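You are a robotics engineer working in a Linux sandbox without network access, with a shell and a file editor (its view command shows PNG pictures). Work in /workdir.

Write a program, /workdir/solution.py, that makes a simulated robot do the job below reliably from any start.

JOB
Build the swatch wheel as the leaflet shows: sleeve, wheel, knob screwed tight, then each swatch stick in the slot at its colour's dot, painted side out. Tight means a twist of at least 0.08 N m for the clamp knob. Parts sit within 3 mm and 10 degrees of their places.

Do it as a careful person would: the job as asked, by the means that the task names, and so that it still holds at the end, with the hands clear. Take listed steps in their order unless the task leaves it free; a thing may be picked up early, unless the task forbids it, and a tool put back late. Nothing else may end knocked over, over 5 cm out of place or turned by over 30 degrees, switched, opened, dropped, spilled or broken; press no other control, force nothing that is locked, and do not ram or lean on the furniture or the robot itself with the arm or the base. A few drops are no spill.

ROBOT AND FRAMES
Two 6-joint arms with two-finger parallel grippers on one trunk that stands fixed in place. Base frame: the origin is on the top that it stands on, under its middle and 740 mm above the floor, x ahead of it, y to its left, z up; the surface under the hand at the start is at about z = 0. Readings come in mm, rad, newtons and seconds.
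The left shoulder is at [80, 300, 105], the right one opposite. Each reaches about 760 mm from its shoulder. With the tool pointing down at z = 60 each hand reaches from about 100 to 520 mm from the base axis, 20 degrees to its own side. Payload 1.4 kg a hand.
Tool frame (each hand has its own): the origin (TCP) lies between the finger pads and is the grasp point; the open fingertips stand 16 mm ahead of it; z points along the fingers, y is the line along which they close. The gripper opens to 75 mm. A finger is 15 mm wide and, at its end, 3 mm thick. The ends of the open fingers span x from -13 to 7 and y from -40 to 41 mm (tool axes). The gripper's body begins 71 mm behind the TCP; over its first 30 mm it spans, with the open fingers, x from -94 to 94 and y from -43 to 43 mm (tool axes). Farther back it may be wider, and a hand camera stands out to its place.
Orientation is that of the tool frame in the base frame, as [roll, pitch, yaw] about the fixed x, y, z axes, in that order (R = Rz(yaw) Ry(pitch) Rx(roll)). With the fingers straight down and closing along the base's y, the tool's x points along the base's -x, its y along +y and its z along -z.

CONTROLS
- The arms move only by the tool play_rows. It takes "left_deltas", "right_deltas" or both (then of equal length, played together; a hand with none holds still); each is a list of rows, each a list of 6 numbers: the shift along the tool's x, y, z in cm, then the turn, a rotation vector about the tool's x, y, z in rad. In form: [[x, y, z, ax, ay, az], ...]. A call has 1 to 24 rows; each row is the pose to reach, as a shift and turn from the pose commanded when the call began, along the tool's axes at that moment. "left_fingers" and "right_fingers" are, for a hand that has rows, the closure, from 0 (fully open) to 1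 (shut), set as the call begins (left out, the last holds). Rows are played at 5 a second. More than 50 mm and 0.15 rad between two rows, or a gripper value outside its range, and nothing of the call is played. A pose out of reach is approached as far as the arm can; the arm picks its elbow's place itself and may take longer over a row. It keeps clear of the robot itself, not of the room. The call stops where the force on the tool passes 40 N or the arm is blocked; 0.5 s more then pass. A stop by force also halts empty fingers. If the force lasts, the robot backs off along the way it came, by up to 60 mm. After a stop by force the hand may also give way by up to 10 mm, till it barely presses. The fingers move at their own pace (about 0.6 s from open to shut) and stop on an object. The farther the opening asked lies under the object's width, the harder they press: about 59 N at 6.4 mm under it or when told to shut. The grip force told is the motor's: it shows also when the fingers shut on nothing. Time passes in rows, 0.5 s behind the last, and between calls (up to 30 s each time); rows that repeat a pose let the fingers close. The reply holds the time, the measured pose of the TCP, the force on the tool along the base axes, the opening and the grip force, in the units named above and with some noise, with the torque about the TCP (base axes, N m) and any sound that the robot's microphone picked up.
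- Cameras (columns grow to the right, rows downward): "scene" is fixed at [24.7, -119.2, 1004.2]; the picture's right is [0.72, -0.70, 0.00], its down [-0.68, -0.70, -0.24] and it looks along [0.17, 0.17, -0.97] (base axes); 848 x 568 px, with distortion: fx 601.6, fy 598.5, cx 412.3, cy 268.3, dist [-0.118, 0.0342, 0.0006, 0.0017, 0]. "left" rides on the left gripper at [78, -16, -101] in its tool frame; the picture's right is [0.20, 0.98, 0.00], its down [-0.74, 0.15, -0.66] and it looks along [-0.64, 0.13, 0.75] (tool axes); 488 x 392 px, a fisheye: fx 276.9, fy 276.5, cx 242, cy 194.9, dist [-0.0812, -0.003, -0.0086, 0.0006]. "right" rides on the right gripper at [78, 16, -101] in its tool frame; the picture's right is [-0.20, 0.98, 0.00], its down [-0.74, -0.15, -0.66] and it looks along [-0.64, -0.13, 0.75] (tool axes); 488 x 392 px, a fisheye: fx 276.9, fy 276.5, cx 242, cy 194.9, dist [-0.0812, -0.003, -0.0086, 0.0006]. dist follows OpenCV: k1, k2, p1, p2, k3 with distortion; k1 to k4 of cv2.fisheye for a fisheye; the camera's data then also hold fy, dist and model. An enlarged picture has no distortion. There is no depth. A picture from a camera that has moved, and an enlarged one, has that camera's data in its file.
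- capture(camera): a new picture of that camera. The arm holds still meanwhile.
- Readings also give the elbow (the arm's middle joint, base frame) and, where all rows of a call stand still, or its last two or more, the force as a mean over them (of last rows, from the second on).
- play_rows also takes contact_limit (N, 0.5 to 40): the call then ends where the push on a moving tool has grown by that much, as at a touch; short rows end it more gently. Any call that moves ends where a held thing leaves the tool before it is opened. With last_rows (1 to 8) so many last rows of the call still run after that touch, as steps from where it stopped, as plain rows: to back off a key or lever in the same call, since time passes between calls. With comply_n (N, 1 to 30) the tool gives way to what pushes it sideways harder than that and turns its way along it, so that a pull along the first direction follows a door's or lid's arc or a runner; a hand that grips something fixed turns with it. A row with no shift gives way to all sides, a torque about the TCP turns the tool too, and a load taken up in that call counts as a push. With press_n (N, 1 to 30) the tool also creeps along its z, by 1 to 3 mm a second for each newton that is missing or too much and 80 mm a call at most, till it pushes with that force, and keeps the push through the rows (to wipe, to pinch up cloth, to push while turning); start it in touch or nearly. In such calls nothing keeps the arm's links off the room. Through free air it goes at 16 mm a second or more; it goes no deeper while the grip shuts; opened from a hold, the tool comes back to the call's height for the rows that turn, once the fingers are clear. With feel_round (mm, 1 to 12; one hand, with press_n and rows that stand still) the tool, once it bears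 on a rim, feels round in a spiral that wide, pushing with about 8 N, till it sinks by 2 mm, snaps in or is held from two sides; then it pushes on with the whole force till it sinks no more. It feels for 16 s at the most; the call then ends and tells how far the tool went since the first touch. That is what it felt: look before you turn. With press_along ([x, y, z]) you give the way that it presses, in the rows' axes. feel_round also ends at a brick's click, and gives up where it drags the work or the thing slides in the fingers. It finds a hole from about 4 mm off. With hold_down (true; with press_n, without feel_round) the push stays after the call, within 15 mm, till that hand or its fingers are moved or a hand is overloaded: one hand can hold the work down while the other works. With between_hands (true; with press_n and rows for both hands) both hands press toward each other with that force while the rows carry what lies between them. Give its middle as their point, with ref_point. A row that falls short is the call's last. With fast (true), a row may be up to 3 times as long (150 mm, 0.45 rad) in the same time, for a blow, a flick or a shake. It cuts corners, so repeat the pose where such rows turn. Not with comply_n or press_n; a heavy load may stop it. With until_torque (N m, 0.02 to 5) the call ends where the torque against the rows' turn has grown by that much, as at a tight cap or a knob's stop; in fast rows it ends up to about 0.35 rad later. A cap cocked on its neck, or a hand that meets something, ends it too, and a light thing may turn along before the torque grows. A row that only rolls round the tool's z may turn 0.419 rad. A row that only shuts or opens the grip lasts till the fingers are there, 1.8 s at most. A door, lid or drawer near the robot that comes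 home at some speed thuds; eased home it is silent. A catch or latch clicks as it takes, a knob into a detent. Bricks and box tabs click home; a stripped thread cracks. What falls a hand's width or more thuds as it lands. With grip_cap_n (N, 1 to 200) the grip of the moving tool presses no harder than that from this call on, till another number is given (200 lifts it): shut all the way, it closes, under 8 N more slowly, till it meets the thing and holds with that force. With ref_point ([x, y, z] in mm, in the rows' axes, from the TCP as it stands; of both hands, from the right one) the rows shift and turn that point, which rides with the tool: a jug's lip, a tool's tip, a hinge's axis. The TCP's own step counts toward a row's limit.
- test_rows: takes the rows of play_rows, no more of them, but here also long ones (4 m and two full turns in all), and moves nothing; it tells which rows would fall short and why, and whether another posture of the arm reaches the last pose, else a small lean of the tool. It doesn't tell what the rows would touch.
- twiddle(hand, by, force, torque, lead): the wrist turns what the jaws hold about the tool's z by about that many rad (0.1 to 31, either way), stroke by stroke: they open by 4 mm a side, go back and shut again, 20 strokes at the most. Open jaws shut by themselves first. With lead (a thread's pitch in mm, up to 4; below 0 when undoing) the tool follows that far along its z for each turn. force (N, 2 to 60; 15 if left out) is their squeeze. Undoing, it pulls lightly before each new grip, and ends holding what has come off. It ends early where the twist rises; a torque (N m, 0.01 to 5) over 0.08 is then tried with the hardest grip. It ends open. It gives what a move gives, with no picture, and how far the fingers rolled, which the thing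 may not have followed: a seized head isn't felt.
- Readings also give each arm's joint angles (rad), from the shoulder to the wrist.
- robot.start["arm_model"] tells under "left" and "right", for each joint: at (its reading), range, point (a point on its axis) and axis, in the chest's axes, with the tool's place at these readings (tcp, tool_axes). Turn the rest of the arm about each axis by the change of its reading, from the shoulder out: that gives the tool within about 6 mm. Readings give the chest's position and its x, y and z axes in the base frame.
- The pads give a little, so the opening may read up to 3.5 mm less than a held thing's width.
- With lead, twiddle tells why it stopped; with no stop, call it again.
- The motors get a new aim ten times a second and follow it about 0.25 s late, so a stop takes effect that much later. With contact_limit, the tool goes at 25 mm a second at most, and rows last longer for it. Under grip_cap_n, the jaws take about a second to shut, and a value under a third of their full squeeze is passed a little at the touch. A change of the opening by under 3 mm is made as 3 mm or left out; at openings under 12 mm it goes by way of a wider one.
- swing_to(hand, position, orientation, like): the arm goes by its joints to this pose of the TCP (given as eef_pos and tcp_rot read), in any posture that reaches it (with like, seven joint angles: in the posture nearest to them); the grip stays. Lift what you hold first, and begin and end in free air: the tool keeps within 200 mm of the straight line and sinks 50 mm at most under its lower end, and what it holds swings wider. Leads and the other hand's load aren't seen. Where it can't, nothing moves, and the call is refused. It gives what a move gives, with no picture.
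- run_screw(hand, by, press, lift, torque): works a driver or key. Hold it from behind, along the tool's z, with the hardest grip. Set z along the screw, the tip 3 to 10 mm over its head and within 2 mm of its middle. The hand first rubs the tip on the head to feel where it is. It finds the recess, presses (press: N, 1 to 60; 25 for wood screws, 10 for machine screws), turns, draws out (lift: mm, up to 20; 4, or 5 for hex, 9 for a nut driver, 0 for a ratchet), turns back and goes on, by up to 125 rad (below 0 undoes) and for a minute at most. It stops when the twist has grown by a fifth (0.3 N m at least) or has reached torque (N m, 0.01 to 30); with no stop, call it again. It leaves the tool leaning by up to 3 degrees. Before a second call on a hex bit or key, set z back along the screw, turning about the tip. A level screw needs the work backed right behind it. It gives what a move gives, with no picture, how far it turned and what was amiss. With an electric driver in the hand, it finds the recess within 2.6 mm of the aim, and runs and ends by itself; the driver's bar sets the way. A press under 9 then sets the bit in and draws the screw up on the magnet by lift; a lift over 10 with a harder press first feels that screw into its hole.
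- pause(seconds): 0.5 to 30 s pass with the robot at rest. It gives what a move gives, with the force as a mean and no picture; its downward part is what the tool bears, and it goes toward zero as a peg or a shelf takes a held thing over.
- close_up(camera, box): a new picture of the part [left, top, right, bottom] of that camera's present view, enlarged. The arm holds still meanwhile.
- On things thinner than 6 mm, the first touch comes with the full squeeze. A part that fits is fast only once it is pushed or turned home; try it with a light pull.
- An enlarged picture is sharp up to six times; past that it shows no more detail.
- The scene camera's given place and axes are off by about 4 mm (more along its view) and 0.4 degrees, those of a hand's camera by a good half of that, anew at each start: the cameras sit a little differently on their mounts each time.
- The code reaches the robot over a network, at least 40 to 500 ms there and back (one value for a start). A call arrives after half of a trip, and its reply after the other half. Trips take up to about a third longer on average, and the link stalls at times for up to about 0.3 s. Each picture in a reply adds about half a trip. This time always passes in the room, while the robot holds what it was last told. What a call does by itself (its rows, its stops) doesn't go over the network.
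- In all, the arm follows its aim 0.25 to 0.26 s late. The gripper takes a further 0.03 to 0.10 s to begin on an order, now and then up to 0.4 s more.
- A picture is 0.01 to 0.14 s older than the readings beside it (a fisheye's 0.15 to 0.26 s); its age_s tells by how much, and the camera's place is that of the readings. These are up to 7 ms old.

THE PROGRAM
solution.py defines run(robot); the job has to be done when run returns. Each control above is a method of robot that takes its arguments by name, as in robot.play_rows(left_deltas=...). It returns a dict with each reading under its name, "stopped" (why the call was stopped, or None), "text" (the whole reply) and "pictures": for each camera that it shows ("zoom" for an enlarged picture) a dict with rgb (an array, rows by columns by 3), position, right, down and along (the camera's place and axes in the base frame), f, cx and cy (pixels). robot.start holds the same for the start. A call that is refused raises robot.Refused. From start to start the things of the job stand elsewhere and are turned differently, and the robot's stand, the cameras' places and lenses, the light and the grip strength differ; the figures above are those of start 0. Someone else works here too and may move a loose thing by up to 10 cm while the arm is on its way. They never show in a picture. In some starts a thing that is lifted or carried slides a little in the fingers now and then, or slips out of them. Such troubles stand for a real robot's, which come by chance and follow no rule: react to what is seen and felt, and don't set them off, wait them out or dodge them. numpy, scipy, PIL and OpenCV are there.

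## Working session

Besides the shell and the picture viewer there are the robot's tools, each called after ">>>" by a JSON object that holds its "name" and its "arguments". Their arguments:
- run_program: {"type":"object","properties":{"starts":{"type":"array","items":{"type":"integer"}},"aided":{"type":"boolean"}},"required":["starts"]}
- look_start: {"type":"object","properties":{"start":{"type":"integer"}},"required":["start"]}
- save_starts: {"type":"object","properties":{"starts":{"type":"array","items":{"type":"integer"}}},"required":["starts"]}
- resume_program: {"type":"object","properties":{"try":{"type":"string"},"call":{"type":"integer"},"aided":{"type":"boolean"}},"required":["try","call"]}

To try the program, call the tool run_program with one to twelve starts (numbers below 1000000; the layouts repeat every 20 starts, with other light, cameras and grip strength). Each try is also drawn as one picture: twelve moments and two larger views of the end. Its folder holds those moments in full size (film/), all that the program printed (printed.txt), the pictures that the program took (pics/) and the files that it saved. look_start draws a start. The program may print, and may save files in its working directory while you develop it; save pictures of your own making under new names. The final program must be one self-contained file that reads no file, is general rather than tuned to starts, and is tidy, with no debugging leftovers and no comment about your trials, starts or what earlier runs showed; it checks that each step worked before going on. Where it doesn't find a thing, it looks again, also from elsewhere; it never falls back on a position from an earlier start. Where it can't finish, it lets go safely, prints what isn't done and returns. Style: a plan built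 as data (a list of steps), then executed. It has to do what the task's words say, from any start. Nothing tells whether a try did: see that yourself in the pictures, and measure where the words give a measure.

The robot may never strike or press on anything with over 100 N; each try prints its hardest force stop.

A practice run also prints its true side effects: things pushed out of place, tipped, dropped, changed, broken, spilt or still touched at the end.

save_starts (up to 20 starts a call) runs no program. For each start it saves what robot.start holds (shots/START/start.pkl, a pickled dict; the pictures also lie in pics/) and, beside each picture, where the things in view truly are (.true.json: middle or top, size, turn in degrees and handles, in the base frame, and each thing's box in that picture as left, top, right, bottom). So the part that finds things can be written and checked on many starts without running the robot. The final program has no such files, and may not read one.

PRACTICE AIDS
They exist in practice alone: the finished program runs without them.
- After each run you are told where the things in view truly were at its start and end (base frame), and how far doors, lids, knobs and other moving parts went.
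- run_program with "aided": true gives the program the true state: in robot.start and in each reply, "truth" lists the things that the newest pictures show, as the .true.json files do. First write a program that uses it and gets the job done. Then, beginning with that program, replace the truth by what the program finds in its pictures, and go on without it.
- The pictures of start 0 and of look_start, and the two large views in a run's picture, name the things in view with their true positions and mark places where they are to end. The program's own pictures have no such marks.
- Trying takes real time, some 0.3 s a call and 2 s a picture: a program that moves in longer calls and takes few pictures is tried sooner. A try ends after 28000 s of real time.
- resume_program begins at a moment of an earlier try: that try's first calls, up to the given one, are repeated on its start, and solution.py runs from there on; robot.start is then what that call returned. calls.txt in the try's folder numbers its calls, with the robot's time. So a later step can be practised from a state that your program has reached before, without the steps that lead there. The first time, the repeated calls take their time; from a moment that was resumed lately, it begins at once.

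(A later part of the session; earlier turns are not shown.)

View /workdir/view/a.png

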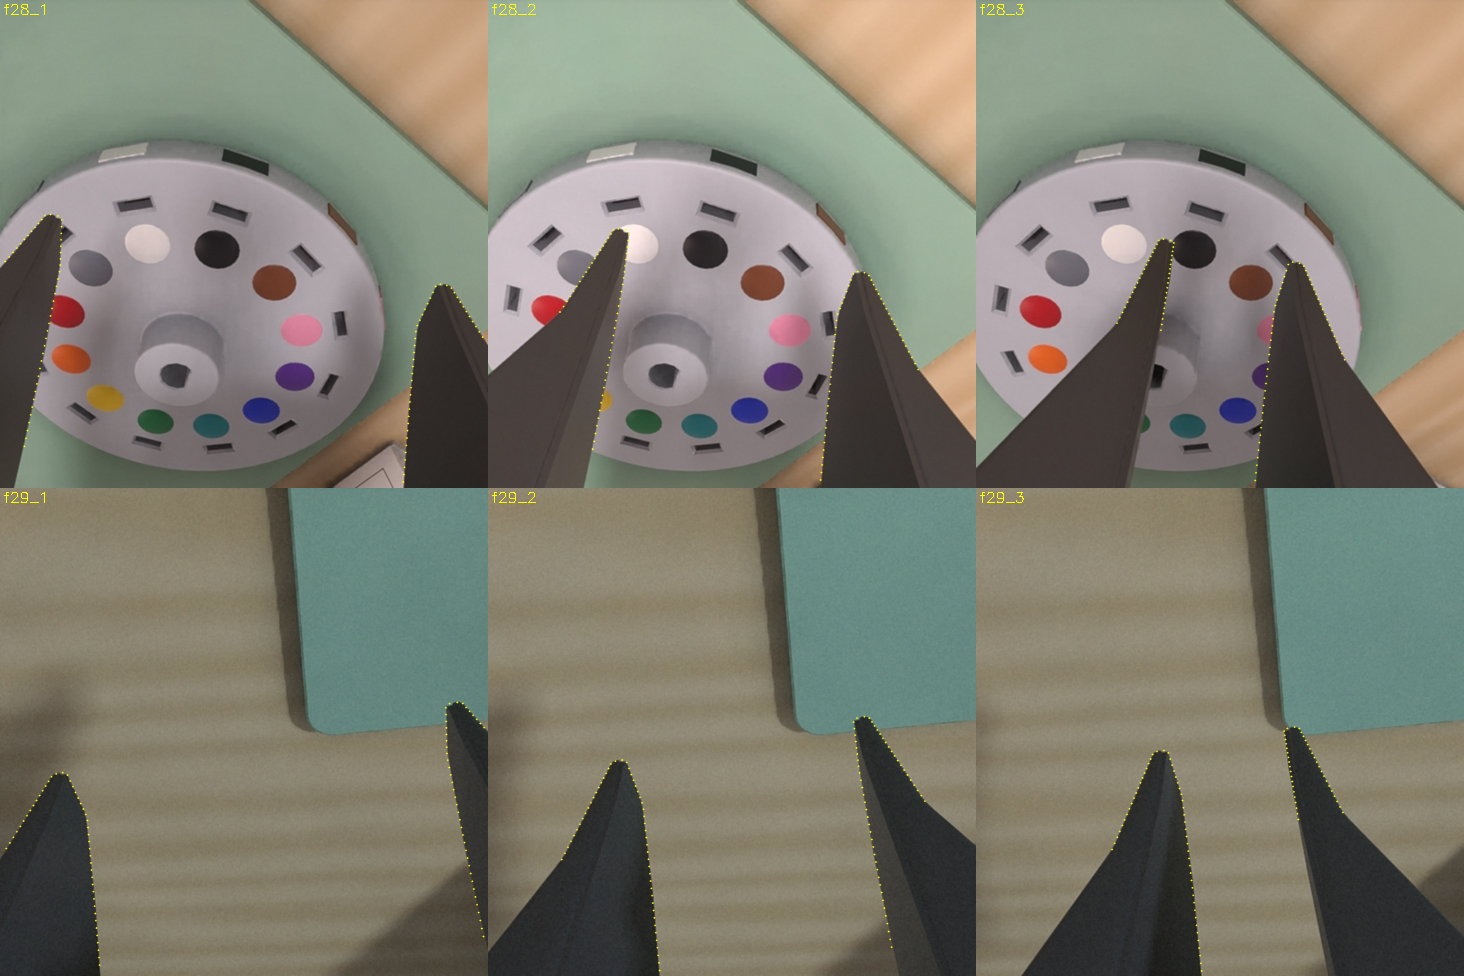

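```bash
cd /workdir && ls && wc -l src/*.py && cat build.sh && cat src/a_geometry.py src/b_shapes.py src/c_belief.py
```

```text
an1.py
an2.py
an3.py
ba.py
baf.py
build.sh
cal1.pkl
cal1.py
cal2.py
cal3.py
dev.py
ex1.py
explore_base.py
feas.py
kin0.py
mont.py
off.py
pics
runs
shots
solution.py
src
start0
t1.py
t2.py
t3.py
tmp
tr.py
v0.py
view
vt.py
   92 src/a_geometry.py
  167 src/b_shapes.py
  158 src/c_belief.py
  207 src/d_vision.py
  128 src/e_arm.py
  192 src/f_bench.py
   39 src/g_job.py
  983 total
#!/bin/bash
# build.sh [extra.py]: dev build;  build.sh final: clean build
cd /workdir
if [ "$1" = final ]; then cat src/*.py | cat -s > /dev/null; python3 - <<'PY'
import glob,re
s=''.join(open(f).read() for f in sorted(glob.glob('src/*.py')))
s=re.sub(r'\n{4,}','\n\n\n',s).rstrip()+'\n'
open('solution.py','w').write(s)
PY
else cat src/*.py $1 dev.py > solution.py; fi
python3 -c "import ast;ast.parse(open('solution.py').read())"; wc -l solution.py
"""Builds the swatch wheel: sleeve, wheel, knob screwed tight, then the twelve swatch sticks.

The hand cameras fit models of the parts to the edges in their pictures. One Kalman filter turns
these fits into the places of the parts and into the errors of both arms and cameras. Lengths are
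in mm, angles in rad, poses are 4 x 4 matrices, and a twist is a shift followed by a turn.
"""
from collections import namedtuple

import cv2
import numpy as np
from numpy.linalg import inv, norm
from scipy.optimize import linear_sum_assignment
from scipy.spatial import ConvexHull
from scipy.spatial.transform import Rotation

DEG = np.pi / 180
X, Y, Z = np.eye(3)


class Setback(Exception):
    """A step has not worked."""


# ---------------------------------------------------------------------------------------- geometry

def unit(v):
    return v / (norm(v, axis=-1, keepdims=True) + 1e-12)


def shift(x=0.0, y=0.0, z=0.0):
    offset = np.stack(np.broadcast_arrays(x, y, z), -1)
    pose = np.zeros(offset.shape[:-1] + (4, 4)) + np.eye(4)
    pose[..., :3, 3] = offset
    return pose


def spin(axis, angle):
    """The turn about the x (0), y (1) or z (2) axis."""
    i, j = (axis + 1) % 3, (axis + 2) % 3
    pose = np.zeros(np.shape(angle) + (4, 4)) + np.eye(4)
    pose[..., i, i] = pose[..., j, j] = np.cos(angle)
    pose[..., j, i] = np.sin(angle)
    pose[..., i, j] = -np.sin(angle)
    return pose


def frame(position, rotation):
    pose = shift(*np.moveaxis(np.asarray(position, float), -1, 0))
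    pose[..., :3, :3] = rotation.as_matrix()
    return pose


def twist(x):
    return frame(x[..., :3], Rotation.from_rotvec(x[..., 3:]))


def untwist(pose):
    return np.concatenate([pose[..., :3, 3], Rotation.from_matrix(pose[..., :3, :3]).as_rotvec()], -1)


def adjoint(pose):
    turn = pose[:3, :3]
    return np.block([[turn, np.cross(pose[:3, 3], turn.T).T], [np.zeros((3, 3)), turn]])


def apply(pose, points):
    """The points (n x 3) carried by one pose or by each of many."""
    return points @ np.swapaxes(pose[..., :3, :3], -1, -2) + pose[..., None, :3, 3]


def seen_from(pose, point):
    """One point in the frame of a pose or of each of many."""
    return np.einsum("...ji,...j->...i", pose[..., :3, :3], point - pose[..., :3, 3])


def grid(*axes):
    return [a.ravel() for a in np.meshgrid(*axes, indexing="ij")]


def pointing(yaw, tilt):
    """The tool with its fingers down, leaning by tilt toward its camera, then turned by yaw."""
    return spin(2, yaw) @ spin(1, np.pi - tilt)


def tilt_of(pose):
    return np.arccos(np.clip(pose[..., 2, 2], -1, 1))


def spread(mm, degrees):
    """Six standard deviations, from one or three each for the shift and the turn."""
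    return np.r_[np.ones(3) * mm, np.ones(3) * degrees * DEG]


# ------------------------------------------------------------------------------------------ shapes
# An edge sample has six rows: point, tangent, outward direction, the normals of the two faces that
# meet there, and the colour inside. It shows where just one of the two faces is turned to the eye.

def edge_samples(a, b, outward, normal_a, normal_b, colour, step):
    count = max(1, round(norm(b - a) / step))
    return [[a + (k + 0.5) / count * (b - a), unit(b - a), outward, normal_a, normal_b, colour]
            for k in range(count)]


def mark(corners, normal, colour, step=4.0):
    """The edge samples of a flat convex patch of colour."""
    corners = np.asarray(corners, float)
    return np.array([sample for a, b in zip(corners, np.roll(corners, -1, 0)) for sample in edge_samples(
        a, b, (a + b) / 2 - corners.mean(0), normal, np.zeros(3), colour, step)])


def circle(radius, z, count=32, x=0.0, y=0.0):
    a = np.arange(count) * 2 * np.pi / count
    radius *= 1 + np.pi ** 2 / 2 / count ** 2
    return np.c_[x + radius * np.cos(a), y + radius * np.sin(a), np.full(count, z)]


def block(x, y, z):
    return np.stack(grid(x, y, z), 1).astype(float)


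def rod(radius, bottom, top, count=32, x=0.0, y=0.0):
    return np.vstack([circle(radius, z, count, x, y) for z in (bottom, top)])


class Solid:
    """The convex hull of some corners. Without a colour, its outline is not looked for."""

    def __init__(self, corners, colour=None, step=4.0):
        hull = ConvexHull(corners)
        self.corners = hull.points[hull.vertices]
        self.planes = np.unique(hull.equations.round(4), axis=0)
        self.centre = (self.corners.min(0) + self.corners.max(0)) / 2
        self.radius = norm(self.corners - self.centre, axis=1).max()
        samples = []
        for face, others in enumerate(hull.neighbors):
            for k, other in enumerate(others):
                n, m = hull.equations[[face, other], :3]
                if other > face and n @ m < 0.9999:
                    a, b = hull.points[np.delete(hull.simplices[face], k)]
                    samples += edge_samples(a, b, n + m, n, m, colour or (0, 0, 0), step)
        samples = np.array(samples)
        self.points = np.vstack([self.corners, samples[:, 0]])
        self.edges = samples if colour else samples[:0]

    def heights(self, points):
        return points @ self.planes[:, :3].T + self.planes[:, 3]

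    def hides(self, eye, points):
        """Which of the points lie behind this solid."""
        rays = points - eye
        along = np.clip((self.centre - eye) @ rays.T / (rays ** 2).sum(1), 0, 1)
        hidden = norm(eye + along[:, None] * rays - self.centre, axis=1) < self.radius
        if hidden.any():
            a, b = self.heights(eye) + 0.25, self.heights(points[hidden]) + 0.25
            cut = a / (a - b + 1e-9)
            enter = np.where(a > 0, np.where(b < 0, cut, 2), 0).max(1)
            hidden[hidden] = (0 < enter) & (enter < np.where((a <= 0) & (b > 0), cut, 1).min(1))
        return hidden


class Shape:
    """Convex solids and the marks on them, with points spread over them for clearance tests."""

    def __init__(self, solids, marks=(), spacing=6.0):
        self.solids = solids
        self.edges = np.vstack([s.edges for s in solids] + list(marks))
        for solid in solids:
            self.edges = self.edges[solid.heights(self.edges[:, 0] + 0.3 * unit(self.edges[:, 2])
                                                  + 0.2 * self.edges[:, 3]).max(1) > -0.05]
        points = np.vstack([s.points for s in solids] + [m[:, 0] for m in marks])
        self.points = points[np.unique(np.round(points / spacing), axis=0, return_index=True)[1]]
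        self.centre = (points.min(0) + points.max(0)) / 2
        self.radius = norm(points - self.centre, axis=1).max()
        self.height = points[:, 2].max()


PAINTS = {
    "red": (165, 35, 42), "orange": (205, 90, 35), "yellow": (205, 165, 35), "green": (42, 112, 60),
    "teal": (42, 122, 132), "blue": (38, 52, 175), "purple": (88, 42, 128), "pink": (220, 125, 160),
    "brown": (112, 62, 42), "black": (40, 38, 40), "white": (212, 205, 205), "grey": (100, 100, 108)}
PLASTIC, STEEL, FELT, BEIGE = (166, 166, 174), (150, 150, 155), (112, 150, 126), (190, 170, 145)
SHADE, RUBBER = (70, 70, 74), (48, 48, 48)

BOARD_TOP, BOARD_SIZE = 8.0, np.array([257.6, 626.6])
FOOT_TOP, POST_TOP, SLEEVE_HEIGHT, DISC_TOP, HUB_TOP = 12.0, 108.7, 50.0, 14.0, 33.0
RACK_TOP, SLOT_FLOOR = 11.0, 2.0
RACK_SLOTS = shift(0, 34.0 * (np.arange(6) - 2.5))
WHEEL_SPOKES = spin(2, np.pi + np.arange(12) * 30 * DEG)
WHEEL_SLOTS = WHEEL_SPOKES @ shift(62.0, 0, SLOT_FLOOR)


def board_shape():
    corners = block(*np.outer(BOARD_SIZE / 2 - 9.6, [-1, 1]), [0])
    return Shape([Solid(np.vstack([rod(9.6, -BOARD_TOP, 0, 12, x, y) for x, y, _ in corners]), FELT, 10)])


def foot_shape():
    """The arrow points along -x; the flat of the post faces +x."""
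    arrow = [(x, y, z) for x, y in ((-52, 0), (-32, 9), (-32, -9)) for z in (FOOT_TOP, 13.7)]
    post = np.vstack([rod(5.85, FOOT_TOP, 93.2, 24), circle(4.3, 96.3, 24)])
    post[:, 0] = np.minimum(post[:, 0], 4.1)
    return Shape([Solid(rod(54.6, 0, 9.5, 72), None, 8),
                  Solid(np.vstack([circle(54.6, 9.5, 72), circle(52, FOOT_TOP, 72)]), STEEL, 8),
                  Solid(arrow, PAINTS["red"], 2), Solid(post, STEEL),
                  Solid(np.vstack([rod(2.9, 96.3, 107, 16), circle(1.8, POST_TOP, 16)]), STEEL, 3)], spacing=8)


def rack_shape():
    return Shape([Solid(block((-11.9, 11.9), (-100.2, 100.2), (0, RACK_TOP)), PLASTIC, 3)], spacing=12)


def wheel_shape():
    """The red dot lies toward -x, as the foot's arrow does."""
    label = np.array([(77.9, -8.1, 3.1), (77.9, 8.1, 3.1), (77.9, 8.1, 12.2), (77.9, -8.1, 12.2)])
    marks = []
    for spoke, paint in zip(WHEEL_SPOKES, PAINTS.values()):
        marks.append(mark(apply(spoke, circle(7.65, 14.6, 20, 47)), Z, paint))
        marks.append(mark(apply(spoke, label), unit(spoke[:3, 0] - 0.4 * Z), paint))
    return Shape([Solid(rod(77.5, 0, DISC_TOP, 60), PLASTIC, 14), Solid(rod(15.7, DISC_TOP, HUB_TOP), None, 8)],
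                 marks, 10)


def sleeve_shape():
    return Shape([Solid(rod(10.9, 0, SLEEVE_HEIGHT), (185, 185, 185))])


def knob_shape():
    return Shape([Solid(np.vstack([rod(14.4, 0, 14.8), circle(12.8, 16), circle(6, 18)]), (35, 35, 38), 3)])


def stick_shape(paint):
    """The origin is at the tip, z runs to the head, and x leaves the painted side."""
    profile = [(48, 7.3), (49.7, 7.9), (62.5, 7.9), (71, 6.2), (73.4, 4.9)]
    outline = np.array([(-1.4, side * half, z) for z, half in profile for side in (-1, 1)])
    rim, dome = outline + 0.3 * X, block([1.4], (-4.2, 4.2), (49, 66))
    stripe = [(1.4, -5.55, 29.3), (1.4, 5.55, 29.3), (1.4, 5.55, 48), (1.4, -5.55, 48)]
    shape = Shape([Solid(block((-1.4, 1.4), (-5.55, 5.55), (0, 48)), BEIGE, 1.5),
                   Solid(np.vstack([outline, rim]), BEIGE, 2.5), Solid(np.vstack([rim, dome]), paint, 2.5)],
                  [mark(stripe, X, paint, 2.5)], 5)
    _, y, z = shape.edges[:, 0].T
    shape.edges = shape.edges[(np.abs(z - 48.5) > 1) | (np.abs(y) > 6)]
    return shape


def finger_shape(side):
    """The origin is in the plane of the pad, with the tool's axes."""
    def section(z, back, thickness):
        return np.vstack([block([6.5], (0, side * thickness), [z]), block([back], (0, side * 2.5), [z])])
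    return Shape([Solid(np.vstack([section(16, -5, 2.5), section(-14, -37, 6)]), RUBBER, 2),
                  Solid(np.vstack([section(-14, -37, 7), section(-48, -92, 23), section(-60, -95, 20)]))],
                 spacing=20)


def palm_shape(side):
    lens = block((72, 99), (-17 * side - 14, -17 * side + 14), (-124, -96))
    return Shape([Solid(block((-97, 10), (-43, 43), (-85, -58)), None, 20),
                  Solid(rod(33, -200, -85, 12, -44), None, 25),
                  Solid(np.vstack([lens, block([-15], (-8, 8), (-160, -140))]), None, 25)], spacing=20)


# ------------------------------------------------------------------------------------------ belief

class Belief:
    """A Kalman filter over a tree of frames, with six unknowns for each."""

    def __init__(self):
        self.nodes, self.covariance = [], np.zeros((0, 0))

    def add(self, node):
        self.nodes.append(node)
        self.covariance = np.pad(self.covariance, (0, 6))
        return slice(len(self.covariance) - 6, len(self.covariance))

    def fade(self, node, keep, deviations):
        """Keeps a part of what is known of a node, and adds fresh doubt."""
        self.covariance[node.slot] *= keep
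        self.covariance[:, node.slot] *= keep
        self.covariance[node.slot, node.slot] += np.diag(deviations ** 2)

    def correct(self, jacobian, before, step, after):
        """Takes in that a relative pose has moved by step, its covariance going from before to after."""
        gain = self.covariance @ jacobian.T @ inv(before)
        self.covariance -= gain @ (before - after) @ gain.T
        self.covariance = (self.covariance + self.covariance.T) / 2
        for node in self.nodes:
            node.nudge(gain[node.slot] @ step)


class Node:
    """A frame whose pose in its parent's frame (or else the base frame) is being estimated."""

    def __init__(self, belief, parent=None, local=None, deviations=None):
        self.belief, self.slot = belief, belief.add(self)
        self.parent, self.local = parent, local
        if deviations is not None:
            belief.fade(self, 0, deviations)

    def seat(self, parent, local, deviations):
        self.parent, self.local = parent, local
        self.belief.fade(self, 0, deviations)

    @property
    def pose(self):
        return self.parent.pose @ self.local if self.parent else self.local

    def jacobian(self):
        """How the unknowns move this frame, as twists in the base frame."""
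        jacobian = self.parent.jacobian() if self.parent else np.zeros((6, len(self.belief.covariance)))
        jacobian[:, self.slot] = self.columns()
        return jacobian

    def columns(self):
        return adjoint(self.pose)

    def nudge(self, step):
        if self.local is not None:
            self.local = self.local @ twist(step)


class Body(Node):
    """A frame with a shape. Its local pose is None while its place is unknown."""

    def __init__(self, belief, name, shape, *seat):
        super().__init__(belief, *seat)
        self.name, self.shape = name, shape

    @property
    def known(self):
        return self.local is not None

    @property
    def points(self):
        return apply(self.pose, self.shape.points)


class Chain(Node):
    """The six joints of an arm. Its unknowns are the errors of their readings."""

    AXES = (2, 1, 1, 1, 0, 2)
    FLEX = np.array([0, 0.03, 0.11, 0.2, 0.55, 0]) * DEG  # rad per N m
    MASSES = np.array([1.4, 1.0, 0.85, 0.7])  # upper arm, forearm, wrist, gripper

    def __init__(self, belief, model, chest):
        real = [0, 1, 3, 4, 5, 6]
        points, axes = np.array(model["point"])[real] + chest, np.array(model["axis"])[real]
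        tool = frame(model["tcp"] + chest, Rotation.from_matrix(np.transpose(model["tool_axes"])))
        wrist = points[5] + axes[5] * (axes[5] @ (points[4] - points[5]))
        root = shift(*points[0, :2], points[1, 2])
        self.offset = norm(points[1, :2] - points[0, :2])
        self.lengths = norm(np.diff([*points[1:4], wrist], axis=0), axis=1)
        self.flange = shift(*-seen_from(tool, wrist))
        self.angles, self.errors = self.inverse(inv(root) @ tool), np.zeros(6)
        signs = np.sign((self.screws(self.angles)[1] * axes).sum(1))
        travel = np.array(model["range"])[real] - np.array(model["at"])[real, None]
        self.limits = np.sort(self.angles[:, None] + signs[:, None] * travel, axis=1)
        self.root = root
        super().__init__(belief, Node(belief, None, root, spread(3, 0.7)), self.forward(self.angles),
                         np.array([0.7, 0.7, 0.7, 2.2, 1.0, 2.2]) * DEG)

    def links(self, angles):
        steps = [np.eye(4), shift(self.offset), *shift(0, 0, self.lengths), np.eye(4)]
        pose, poses = np.eye(4), []
        for k, step in enumerate(steps):
            pose = pose @ step @ spin(self.AXES[k], angles[..., k])
            poses.append(pose)
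        return poses

    def forward(self, angles):
        return self.links(angles)[-1] @ self.flange

    def inverse(self, pose):
        """The joint angles with the elbow up; they are not a number where the pose is out of reach."""
        wrist = pose @ inv(self.flange)
        x, y, z = np.moveaxis(wrist[..., :3, 3], -1, 0)
        heading = np.arctan2(y, x)
        local = spin(2, -heading) @ wrist
        pitch = np.arctan2(local[..., 0, 2], local[..., 2, 2]) % (2 * np.pi)
        sway = -np.arcsin(np.clip(local[..., 1, 2], -1, 1))
        roll = np.arctan2(local[..., 1, 0], local[..., 1, 1])
        upper, fore, hand = self.lengths
        r, h = np.hypot(x, y) - self.offset - hand * np.sin(pitch), z - hand * np.cos(pitch)
        cosine = (r * r + h * h - upper ** 2 - fore ** 2) / (2 * upper * fore)
        elbow = np.arccos(np.where(np.abs(cosine) < 1, cosine, np.nan))
        shoulder = np.arctan2(r, h) - np.arctan2(fore * np.sin(elbow), upper + fore * np.cos(elbow))
        return np.stack([heading, shoulder, elbow, pitch - shoulder - elbow, sway, roll], -1)

    def screws(self, angles):
        links = self.links(angles)
        return (np.stack([link[..., :3, 3] for link in links], -2),
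                np.stack([link[..., :3, axis] for link, axis in zip(links, self.AXES)], -2), links[-1])

    def sag(self, angles):
        """How far the links bend under their own weight, as joint angles."""
        points, axes, last = self.screws(angles)
        centres = [points[..., 1:3, :].mean(-2), points[..., 2:4, :].mean(-2), points[..., 4, :],
                   (last @ self.flange @ shift(0, 0, -110))[..., :3, 3]]
        torque = 0
        for mass, centre, joints in zip(self.MASSES, centres, (2, 3, 4, 6)):
            moment = (np.cross(centre[..., None, :] - points, -9.81e-3 * mass * Z) * axes).sum(-1)
            torque = torque + moment * (np.arange(6) < joints)
        return self.FLEX * torque

    def bent(self, angles):
        return angles + self.errors + self.sag(angles)

    def margin(self, angles):
        room = np.minimum(angles - self.limits[:, 0], self.limits[:, 1] - angles)
        return np.nan_to_num(room.min(-1), nan=-1.0)

    def columns(self):
        points, axes, _ = self.screws(self.bent(self.angles))
        return adjoint(self.parent.pose) @ np.c_[np.cross(points, axes), axes].T

    def nudge(self, step):
        self.errors = self.errors + step
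        self.local = self.forward(self.bent(self.angles))
```

```bash
cd /workdir && cat src/d_vision.py src/e_arm.py
```

```text
# ------------------------------------------------------------------------------------------ vision

TONE = np.array([[1 / 3, 1.4, -0.7], [1 / 3, -1.4, -0.7], [1 / 3, 0, 1.4]])  # brightness and two hues


def tone(rgb):
    return np.log(np.asarray(rgb, float) + 15) @ TONE


def contrast(change, outside, colour):
    """The strength of a change of tone, counted in full where it leads away from the colour."""
    away = tone(outside) - tone(colour)
    away[..., 0] -= np.clip(away[..., 0], -0.25, 0.25)
    return 0.75 * np.maximum((change * unit(away)).sum(-1), 0) + 0.25 * norm(change, axis=-1)


def showing(edges, eye):
    """Which edge samples show to one eye or to each of many."""
    a, b = (eye @ edges[:, k].T > (edges[:, k] * edges[:, 0]).sum(1) for k in (3, 4))
    return a != b


def hidden(eye, points, bodies):
    result = np.zeros(len(points), bool)
    for body in bodies:
        back = inv(body.pose)
        start, ends = apply(back, eye[None])[0], apply(back, points)
        for solid in body.shape.solids:
            result |= solid.hides(start, ends)
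    return result


class Lens:
    """The projection of a picture, from points in its camera's frame."""

    def __init__(self, picture):
        self.size = np.array(picture["rgb"].shape[1::-1])
        self.focal = np.array([picture["f"], picture.get("fy", picture["f"])])
        self.middle = np.array([picture["cx"], picture["cy"]])
        self.fisheye = picture["dist"] if picture.get("model") == "fisheye" else None

    def pixels(self, points):
        across, depth = points[..., :2], points[..., 2:]
        if self.fisheye is None:
            return across / np.maximum(depth, 1e-3) * self.focal + self.middle
        radius = norm(across, axis=-1, keepdims=True) + 1e-9
        angle = np.minimum(np.arctan2(radius, depth), 1.4)
        bend = np.polyval([*self.fisheye[::-1], 1], angle * angle)
        return across * (angle * bend / radius) * self.focal + self.middle

    def inside(self, pixels, border=3):
        framed = ((pixels > border) & (pixels < self.size - 1 - border)).all(-1)
        if self.fisheye is None:
            return framed
        return framed & (norm(pixels - self.middle, axis=-1) < self.size[0] / 2 - border)


class View(Lens):
    """A picture from a camera, with the bodies that may hide each other in it."""

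    def __init__(self, picture, camera, bodies, cast):
        super().__init__(picture)
        self.rgb = (picture["rgb"] / cast).astype(np.float32)
        self.camera, self.bodies, self.blurred = camera, bodies, {}
        self.free = np.ones(self.rgb.shape[:2], np.uint8)

    def colours(self, pixels, blur=1.0):
        blur = round(blur * 4) / 4
        if blur not in self.blurred:
            self.blurred[blur] = cv2.GaussianBlur(self.rgb, (0, 0), blur)
        places = np.clip(pixels, -9, 9999).reshape(-1, 2).astype(np.float32)
        rows = np.pad(places, ((0, 1000 - len(places) % 1000), (0, 0))).reshape(-1, 1000, 2)
        values = cv2.remap(self.blurred[blur], rows, None, cv2.INTER_LINEAR, borderMode=cv2.BORDER_REPLICATE)
        return values.reshape(-1, 3)[:len(places)].reshape(pixels.shape[:-1] + (3,))

    def visible(self, body, pose):
        """The edge samples in sight of a body that has this pose in the camera's frame."""
        eye = inv(pose)[:3, 3]
        edges = body.shape.edges[showing(body.shape.edges, eye)]
        edges = edges[self.inside(self.pixels(apply(pose, edges[:, 0])))]
        for solid in body.shape.solids:
            edges = edges[~solid.hides(eye, edges[:, 0])]
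        others = [other for other in self.bodies if other is not body and other.known]
        return edges[~hidden(self.camera.pose[:3, 3], apply(self.camera.pose @ pose, edges[:, 0]), others)]

    def normals(self, points, tangents, outward):
        """The pixels of edge points, and the outward normals of the edges there."""
        pixels = self.pixels(points)
        ahead = unit(self.pixels(points + 0.1 * tangents) - pixels)
        side = np.sign((np.cross(points, tangents) * outward).sum(-1, keepdims=True))
        return pixels, side * ahead[..., ::-1] * (-1, 1)

    def score(self, poses, edges, gap):
        """How well the edges, at each of many poses, part their colour from another one (0 to 1)."""
        scores = []
        for batch in np.array_split(poses, 1 + len(poses) * len(edges) // 300000):
            shown = showing(edges, seen_from(batch, np.zeros(3)))
            i, k = np.nonzero(shown)
            turned = edges[k, :3] @ np.swapaxes(batch[i, :3, :3], 1, 2)
            pixels, normals = self.normals(turned[:, 0] + batch[i, :3, 3], turned[:, 1], turned[:, 2])
            inner, outer = (self.colours(pixels + s * gap * normals, max(1, gap / 3)) for s in (-1, 1))
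            strength = contrast(tone(outer) - tone(inner), outer, edges[k, 5])
            likeness = 1 / (1 + (((tone(inner) - tone(edges[k, 5])) / (0.9, 0.4, 0.4)) ** 2).sum(1))
            column, row = np.clip(pixels, 0, self.size - 1).astype(int).T
            merit = strength / (strength + 0.15) * likeness * self.inside(pixels) * self.free[row, column]
            scores.append(np.bincount(i, merit, len(batch)) / (shown.sum(1) + 1))
        return np.concatenate(scores)

    def trace(self, pose, edges, span):
        """Looks across each edge for up to span pixels. Gives the places found, normals and weights."""
        pixels, normals = self.normals(apply(pose, edges[:, 0]), *(edges[:, k] @ pose[:3, :3].T for k in (1, 2)))
        step = max(0.5, span / 8)
        offsets = np.arange(-int(span / step) - 2, int(span / step) + 3) * step
        lines = pixels[:, None] + offsets[:, None] * normals[:, None]
        aside = (normals[:, ::-1] * (-1.5, 1.5))[:, None]
        blur = max(0.75, step)
        colours = sum(self.colours(lines + s * aside, blur) for s in (-1, 0, 1)) / 3
        change = (colours[:, 2:] - colours[:, :-2]) / (colours.mean(1, keepdims=True) + 15) @ TONE
        outside = self.colours(lines[:, 1:-1] + 2 * blur * normals[:, None], blur)
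        strength = contrast(change, outside, edges[:, None, 5])[:, 1:-1]
        size = norm(change, axis=-1)
        strength *= (size[:, 1:-1] >= size[:, :-2]) & (size[:, 1:-1] > size[:, 2:])
        rows, best = np.arange(len(edges)), np.argmax(strength * np.exp(-(offsets[2:-2] / span) ** 2), 1)
        a, b, c = (size[rows, best + k] for k in range(3))
        found = offsets[best + 2] + step * np.clip((a - c) / np.minimum(2 * (a - 2 * b + c), -1e-6), -0.5, 0.5)
        return pixels + found[:, None] * normals, normals, np.clip(strength[rows, best] / 0.04, 0, 1) ** 2

    def slopes(self, pose, edges, normals):
        """How many pixels each edge moves outward with each part of a twist of the body."""
        steps = spread(0.01, 0.01)
        moved = self.pixels(apply(pose @ twist(np.diag(steps)), edges[:, 0]))
        return ((moved - self.pixels(apply(pose, edges[:, 0]))) * normals).sum(-1).T / steps

    def fit(self, body, guess, prior):
        """Fits a body's pose. Gives the twist from the guess, its covariance and the share of edges found."""
        edges, offset = self.visible(body, guess), np.zeros(6)
        if len(edges) < 12:
            return offset, prior, 0.0
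        root, random = np.linalg.cholesky(prior), np.random.default_rng(0)
        doubt = np.percentile(norm(self.slopes(guess, edges, self.trace(guess, edges, 2)[1]) @ root, axis=1), 80)
        width = 1.2
        while doubt * width > 2.5:
            tries = offset + width * random.normal(size=(1200, 6)) @ root.T
            tries[0] = offset
            scores = self.score(guess @ twist(tries), edges[::1 + len(edges) // 90],
                                np.clip(doubt * width / 3, 1.5, 7))
            offset = tries[np.argmax(scores - 0.004 * ((tries @ inv(root).T) ** 2).sum(1))]
            width /= 2.5
        stiffness = np.pad(inv(prior), (0, 1))
        stiffness[6, 6] = 1 / 0.5 ** 2
        state = np.r_[offset, 0.0]  # the seventh unknown lets the whole outline swell
        for span in (np.clip(3 * doubt, 3, 6), 3, 2):
            edges = self.visible(body, guess @ twist(state[:6]))
            if len(edges) < 12:
                return np.zeros(6), prior, 0.0
            found, normals, weights = self.trace(guess @ twist(state[:6]), edges, span)
            slopes = np.c_[self.slopes(guess @ twist(state[:6]), edges, normals), np.ones(len(edges))]
            for reach in span * np.array([0.7, 0.5, 0.4]):
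                pixels = self.pixels(apply(guess @ twist(state[:6]), edges[:, 0]))
                misses = ((pixels - found) * normals).sum(1) + state[6]
                trust = weights / (1 + (misses / reach) ** 2) ** 2
                trust *= min(1, 60 / (trust.sum() + 1e-9)) / 0.6 ** 2
                information = slopes.T @ (slopes * trust[:, None]) + stiffness
                state -= np.linalg.solve(information, slopes.T @ (trust * misses) + stiffness @ state)
        return state[:6], inv(information)[:6, :6], np.mean(weights * (np.abs(misses) < 1.2))

    def observe(self, body, least=0.4):
        """Looks for a body near its believed place and, if it is there, corrects the belief."""
        belief = body.belief
        jacobian = adjoint(inv(body.pose)) @ (body.jacobian() - self.camera.jacobian())
        misfit = 0.15 / body.shape.radius  # how far the model's own size and turn may be off
        ray = np.r_[seen_from(body.pose, self.camera.pose[:3, 3]), 0, 0, 0] * misfit
        prior = (jacobian @ belief.covariance @ jacobian.T + np.outer(ray, ray)
                 + np.diag(spread(0.1, misfit / DEG) ** 2))
        step, posterior, share = self.fit(body, inv(self.camera.pose) @ body.pose, prior)
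        found = share >= least and step @ inv(prior) @ step < 40
        if found:
            belief.correct(jacobian, prior, step, posterior)
        return found

    def blank(self, bodies):
        """Leaves what these bodies cover, and nothing else, out of the scores."""
        self.free[:] = 1
        for body in bodies:
            for solid in body.shape.solids:
                points = apply(inv(self.camera.pose) @ body.pose, solid.points)
                if points[:, 2].min() > 10:
                    outline = cv2.convexHull(self.pixels(points).astype(np.int32))
                    cv2.fillConvexPoly(self.free, outline, 0)

    def search(self, body, places, coarseness):
        """The best of many places for a body, and its score. They lie about coarseness mm apart."""
        poses = inv(self.camera.pose) @ places
        centres = apply(poses, body.shape.centre[None])[:, 0]
        order = np.nonzero(self.inside(self.pixels(centres), -100 * (body.shape.radius > 200)))[0]
        if not len(order):
            return None, 0.0
        gap = np.clip(0.7 * coarseness * self.focal[0] / np.median(norm(centres[order], axis=1)), 1.5, 7)
        edges = np.random.default_rng(0).permutation(body.shape.edges)
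        while True:
            count = max(12, 1200000 // len(order))
            scores = self.score(poses[order], edges[:count], gap)
            if count >= len(edges):
                return places[order[np.argmax(scores)]], scores.max()
            order = order[np.argsort(-scores)[:len(order) // 12]]


# --------------------------------------------------------------------------------------------- arm

class Arm:
    """One arm. Poses given to it are true ones; it makes up for its errors and its friction."""

    SLACK = spread(0.4, 0.08)
    FRICTION = np.array([5, 8, 9.5, 7, 6.5, 5.5]) * 1e-3
    FULL_WIDTH = 75.0

    def __init__(self, robot, belief, side):
        self.robot, self.belief, self.side = robot, belief, side
        start, picture = robot.start, robot.start["pictures"][side]
        self.chain = Chain(belief, start["arm_model"][side], np.array(start["chest position"]))
        self.tool = Node(belief, self.chain, np.eye(4), self.SLACK)
        self.mount = inv(self.tool_reading(start)) @ self.camera_reading(picture)
        self.camera = Node(belief, self.tool, self.mount, spread(2, 0.25))
        self.lens, self.cast = Lens(picture), np.ones(3)
        self.fingers = [Body(belief, "finger", finger_shape(s), self.tool) for s in (-1, 1)]
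        self.palm = Body(belief, "palm", palm_shape(-np.sign(self.mount[1, 3])), self.tool, np.eye(4))
        self.sent, self.bias, self.held, self.opening = None, np.zeros(6), None, self.FULL_WIDTH
        self.take_readings(start)

    def tool_reading(self, reply):
        return frame(reply[f"{self.side}_eef_pos"], Rotation.from_euler("xyz", reply[f"{self.side}_tcp_rot"]))

    @staticmethod
    def camera_reading(picture):
        return frame(picture["position"], Rotation.from_matrix(np.c_[picture["right"], picture["down"], picture["along"]]))

    @property
    def angles(self):
        return self.chain.angles

    @property
    def bodies(self):
        return [*self.fingers, self.palm] + ([self.held] if self.held else [])

    def follow(self, reading):
        """Takes in a reading of the tool's pose. What was learnt of the local error fades with the way."""
        angles = self.chain.inverse(inv(self.chain.root) @ reading)
        keep = np.exp(-norm(angles - self.angles) / 0.4 - 0.02)
        self.tool.local = twist(keep * untwist(self.tool.local))
        self.belief.fade(self.tool, keep, self.SLACK * np.sqrt(1 - keep ** 2))
        self.chain.angles = angles
        self.chain.nudge(0)

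    def take_readings(self, reply):
        self.follow(self.tool_reading(reply))
        self.width = reply[f"{self.side}_width"]
        for side, finger in zip((-1, 1), self.fingers):
            finger.seat(self.tool, shift(0, side * self.width / 2), spread((0.1, 0.3, 0.1), 0.02))

    def call(self, control, **arguments):
        try:
            reply = getattr(self.robot, control)(**arguments)
        except self.robot.Refused as refusal:
            raise Setback(f"{control} was refused: {refusal}") from refusal
        if "clock" in reply:
            self.take_readings(reply)
        return reply

    def aim(self, tools):
        """The joint readings at which the tool truly has these poses."""
        angles = self.chain.inverse(inv(self.chain.parent.pose) @ tools @ inv(self.tool.local)) - self.chain.errors
        return angles - self.chain.sag(angles)

    def tools(self, angles):
        """The true poses of the tool at these joint readings."""
        return self.chain.parent.pose @ self.chain.forward(self.chain.bent(angles)) @ self.tool.local

    def within_limits(self, angles):
        return np.clip(angles, *self.chain.limits.T)

    def play(self, path, opening=None, **options):
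        """Plays rows through these joint angles. Gives the reason if the arm was stopped."""
        if opening is not None:
            self.opening = opening
        for first in range(0, len(path), 24):
            angles = self.within_limits(path[first:first + 24])
            origin = self.chain.forward(self.angles if self.sent is None else self.sent)
            rows = untwist(inv(origin) @ self.chain.forward(angles)) / (10, 10, 10, 1, 1, 1)
            reply = self.call("play_rows", **options, **{
                f"{self.side}_deltas": rows.tolist(), f"{self.side}_fingers": 1 - self.opening / self.FULL_WIDTH})
            if reply["stopped"]:
                self.sent = None
                return reply["stopped"]
            if self.sent is not None:
                self.sent = angles[-1]
        return None

    def regain_command(self):
        """After a stop the commanded pose is not known; in free air a swing on the spot sets it anew."""
        if self.sent is None:
            angles = np.clip(self.angles, self.chain.limits[:, 0] + 0.01, self.chain.limits[:, 1] - 0.01)
            pose = self.chain.root @ self.chain.forward(angles)
            self.call("swing_to", hand=self.side, position=pose[:3, 3].tolist(),
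                      orientation=Rotation.from_matrix(pose[:3, :3]).as_euler("xyz").tolist())
            self.sent = angles

    def set_fingers(self, opening, rows=4):
        self.play(np.tile(self.angles if self.sent is None else self.sent, (rows, 1)), opening)

    def glide(self, goal, step=4.0, free=True):
        """Moves straight to a pose, step mm a row. In free air it learns how far the joints trail."""
        before, start = self.angles, self.tool.pose
        way = untwist(inv(start) @ goal)
        count = int(max(2, np.ceil(norm(way[:3]) / step), np.ceil(norm(way[3:]) / 0.04)))
        path = self.aim(start @ twist(way * np.linspace(0, 1, count + 1)[1:, None]))
        if not np.isfinite(path).all():
            raise Setback("a pose is out of reach")
        path = self.within_limits(path)
        pull = self.FRICTION * np.clip((path[-1] - before) / 0.002, -1, 1)
        stopped = self.play(path + self.bias + pull)
        if free and not stopped and self.sent is not None:
            self.bias += np.clip(0.5 * (path[-1] - self.angles), -0.01, 0.01)
        return stopped

    def settle(self, goal, point, tolerance, tries=4):
        """Glides to a pose until a point of the tool's frame is within tolerance of its place, sideways."""
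        for _ in range(tries):
            stopped = self.glide(goal)
            if stopped:
                raise Setback(f"the {self.side} arm was stopped: {stopped}")
            miss = (goal - self.tool.pose)[:3] @ np.r_[point, 1]
            if norm(miss / (1, 1, 2.5)) < tolerance:
                return
```

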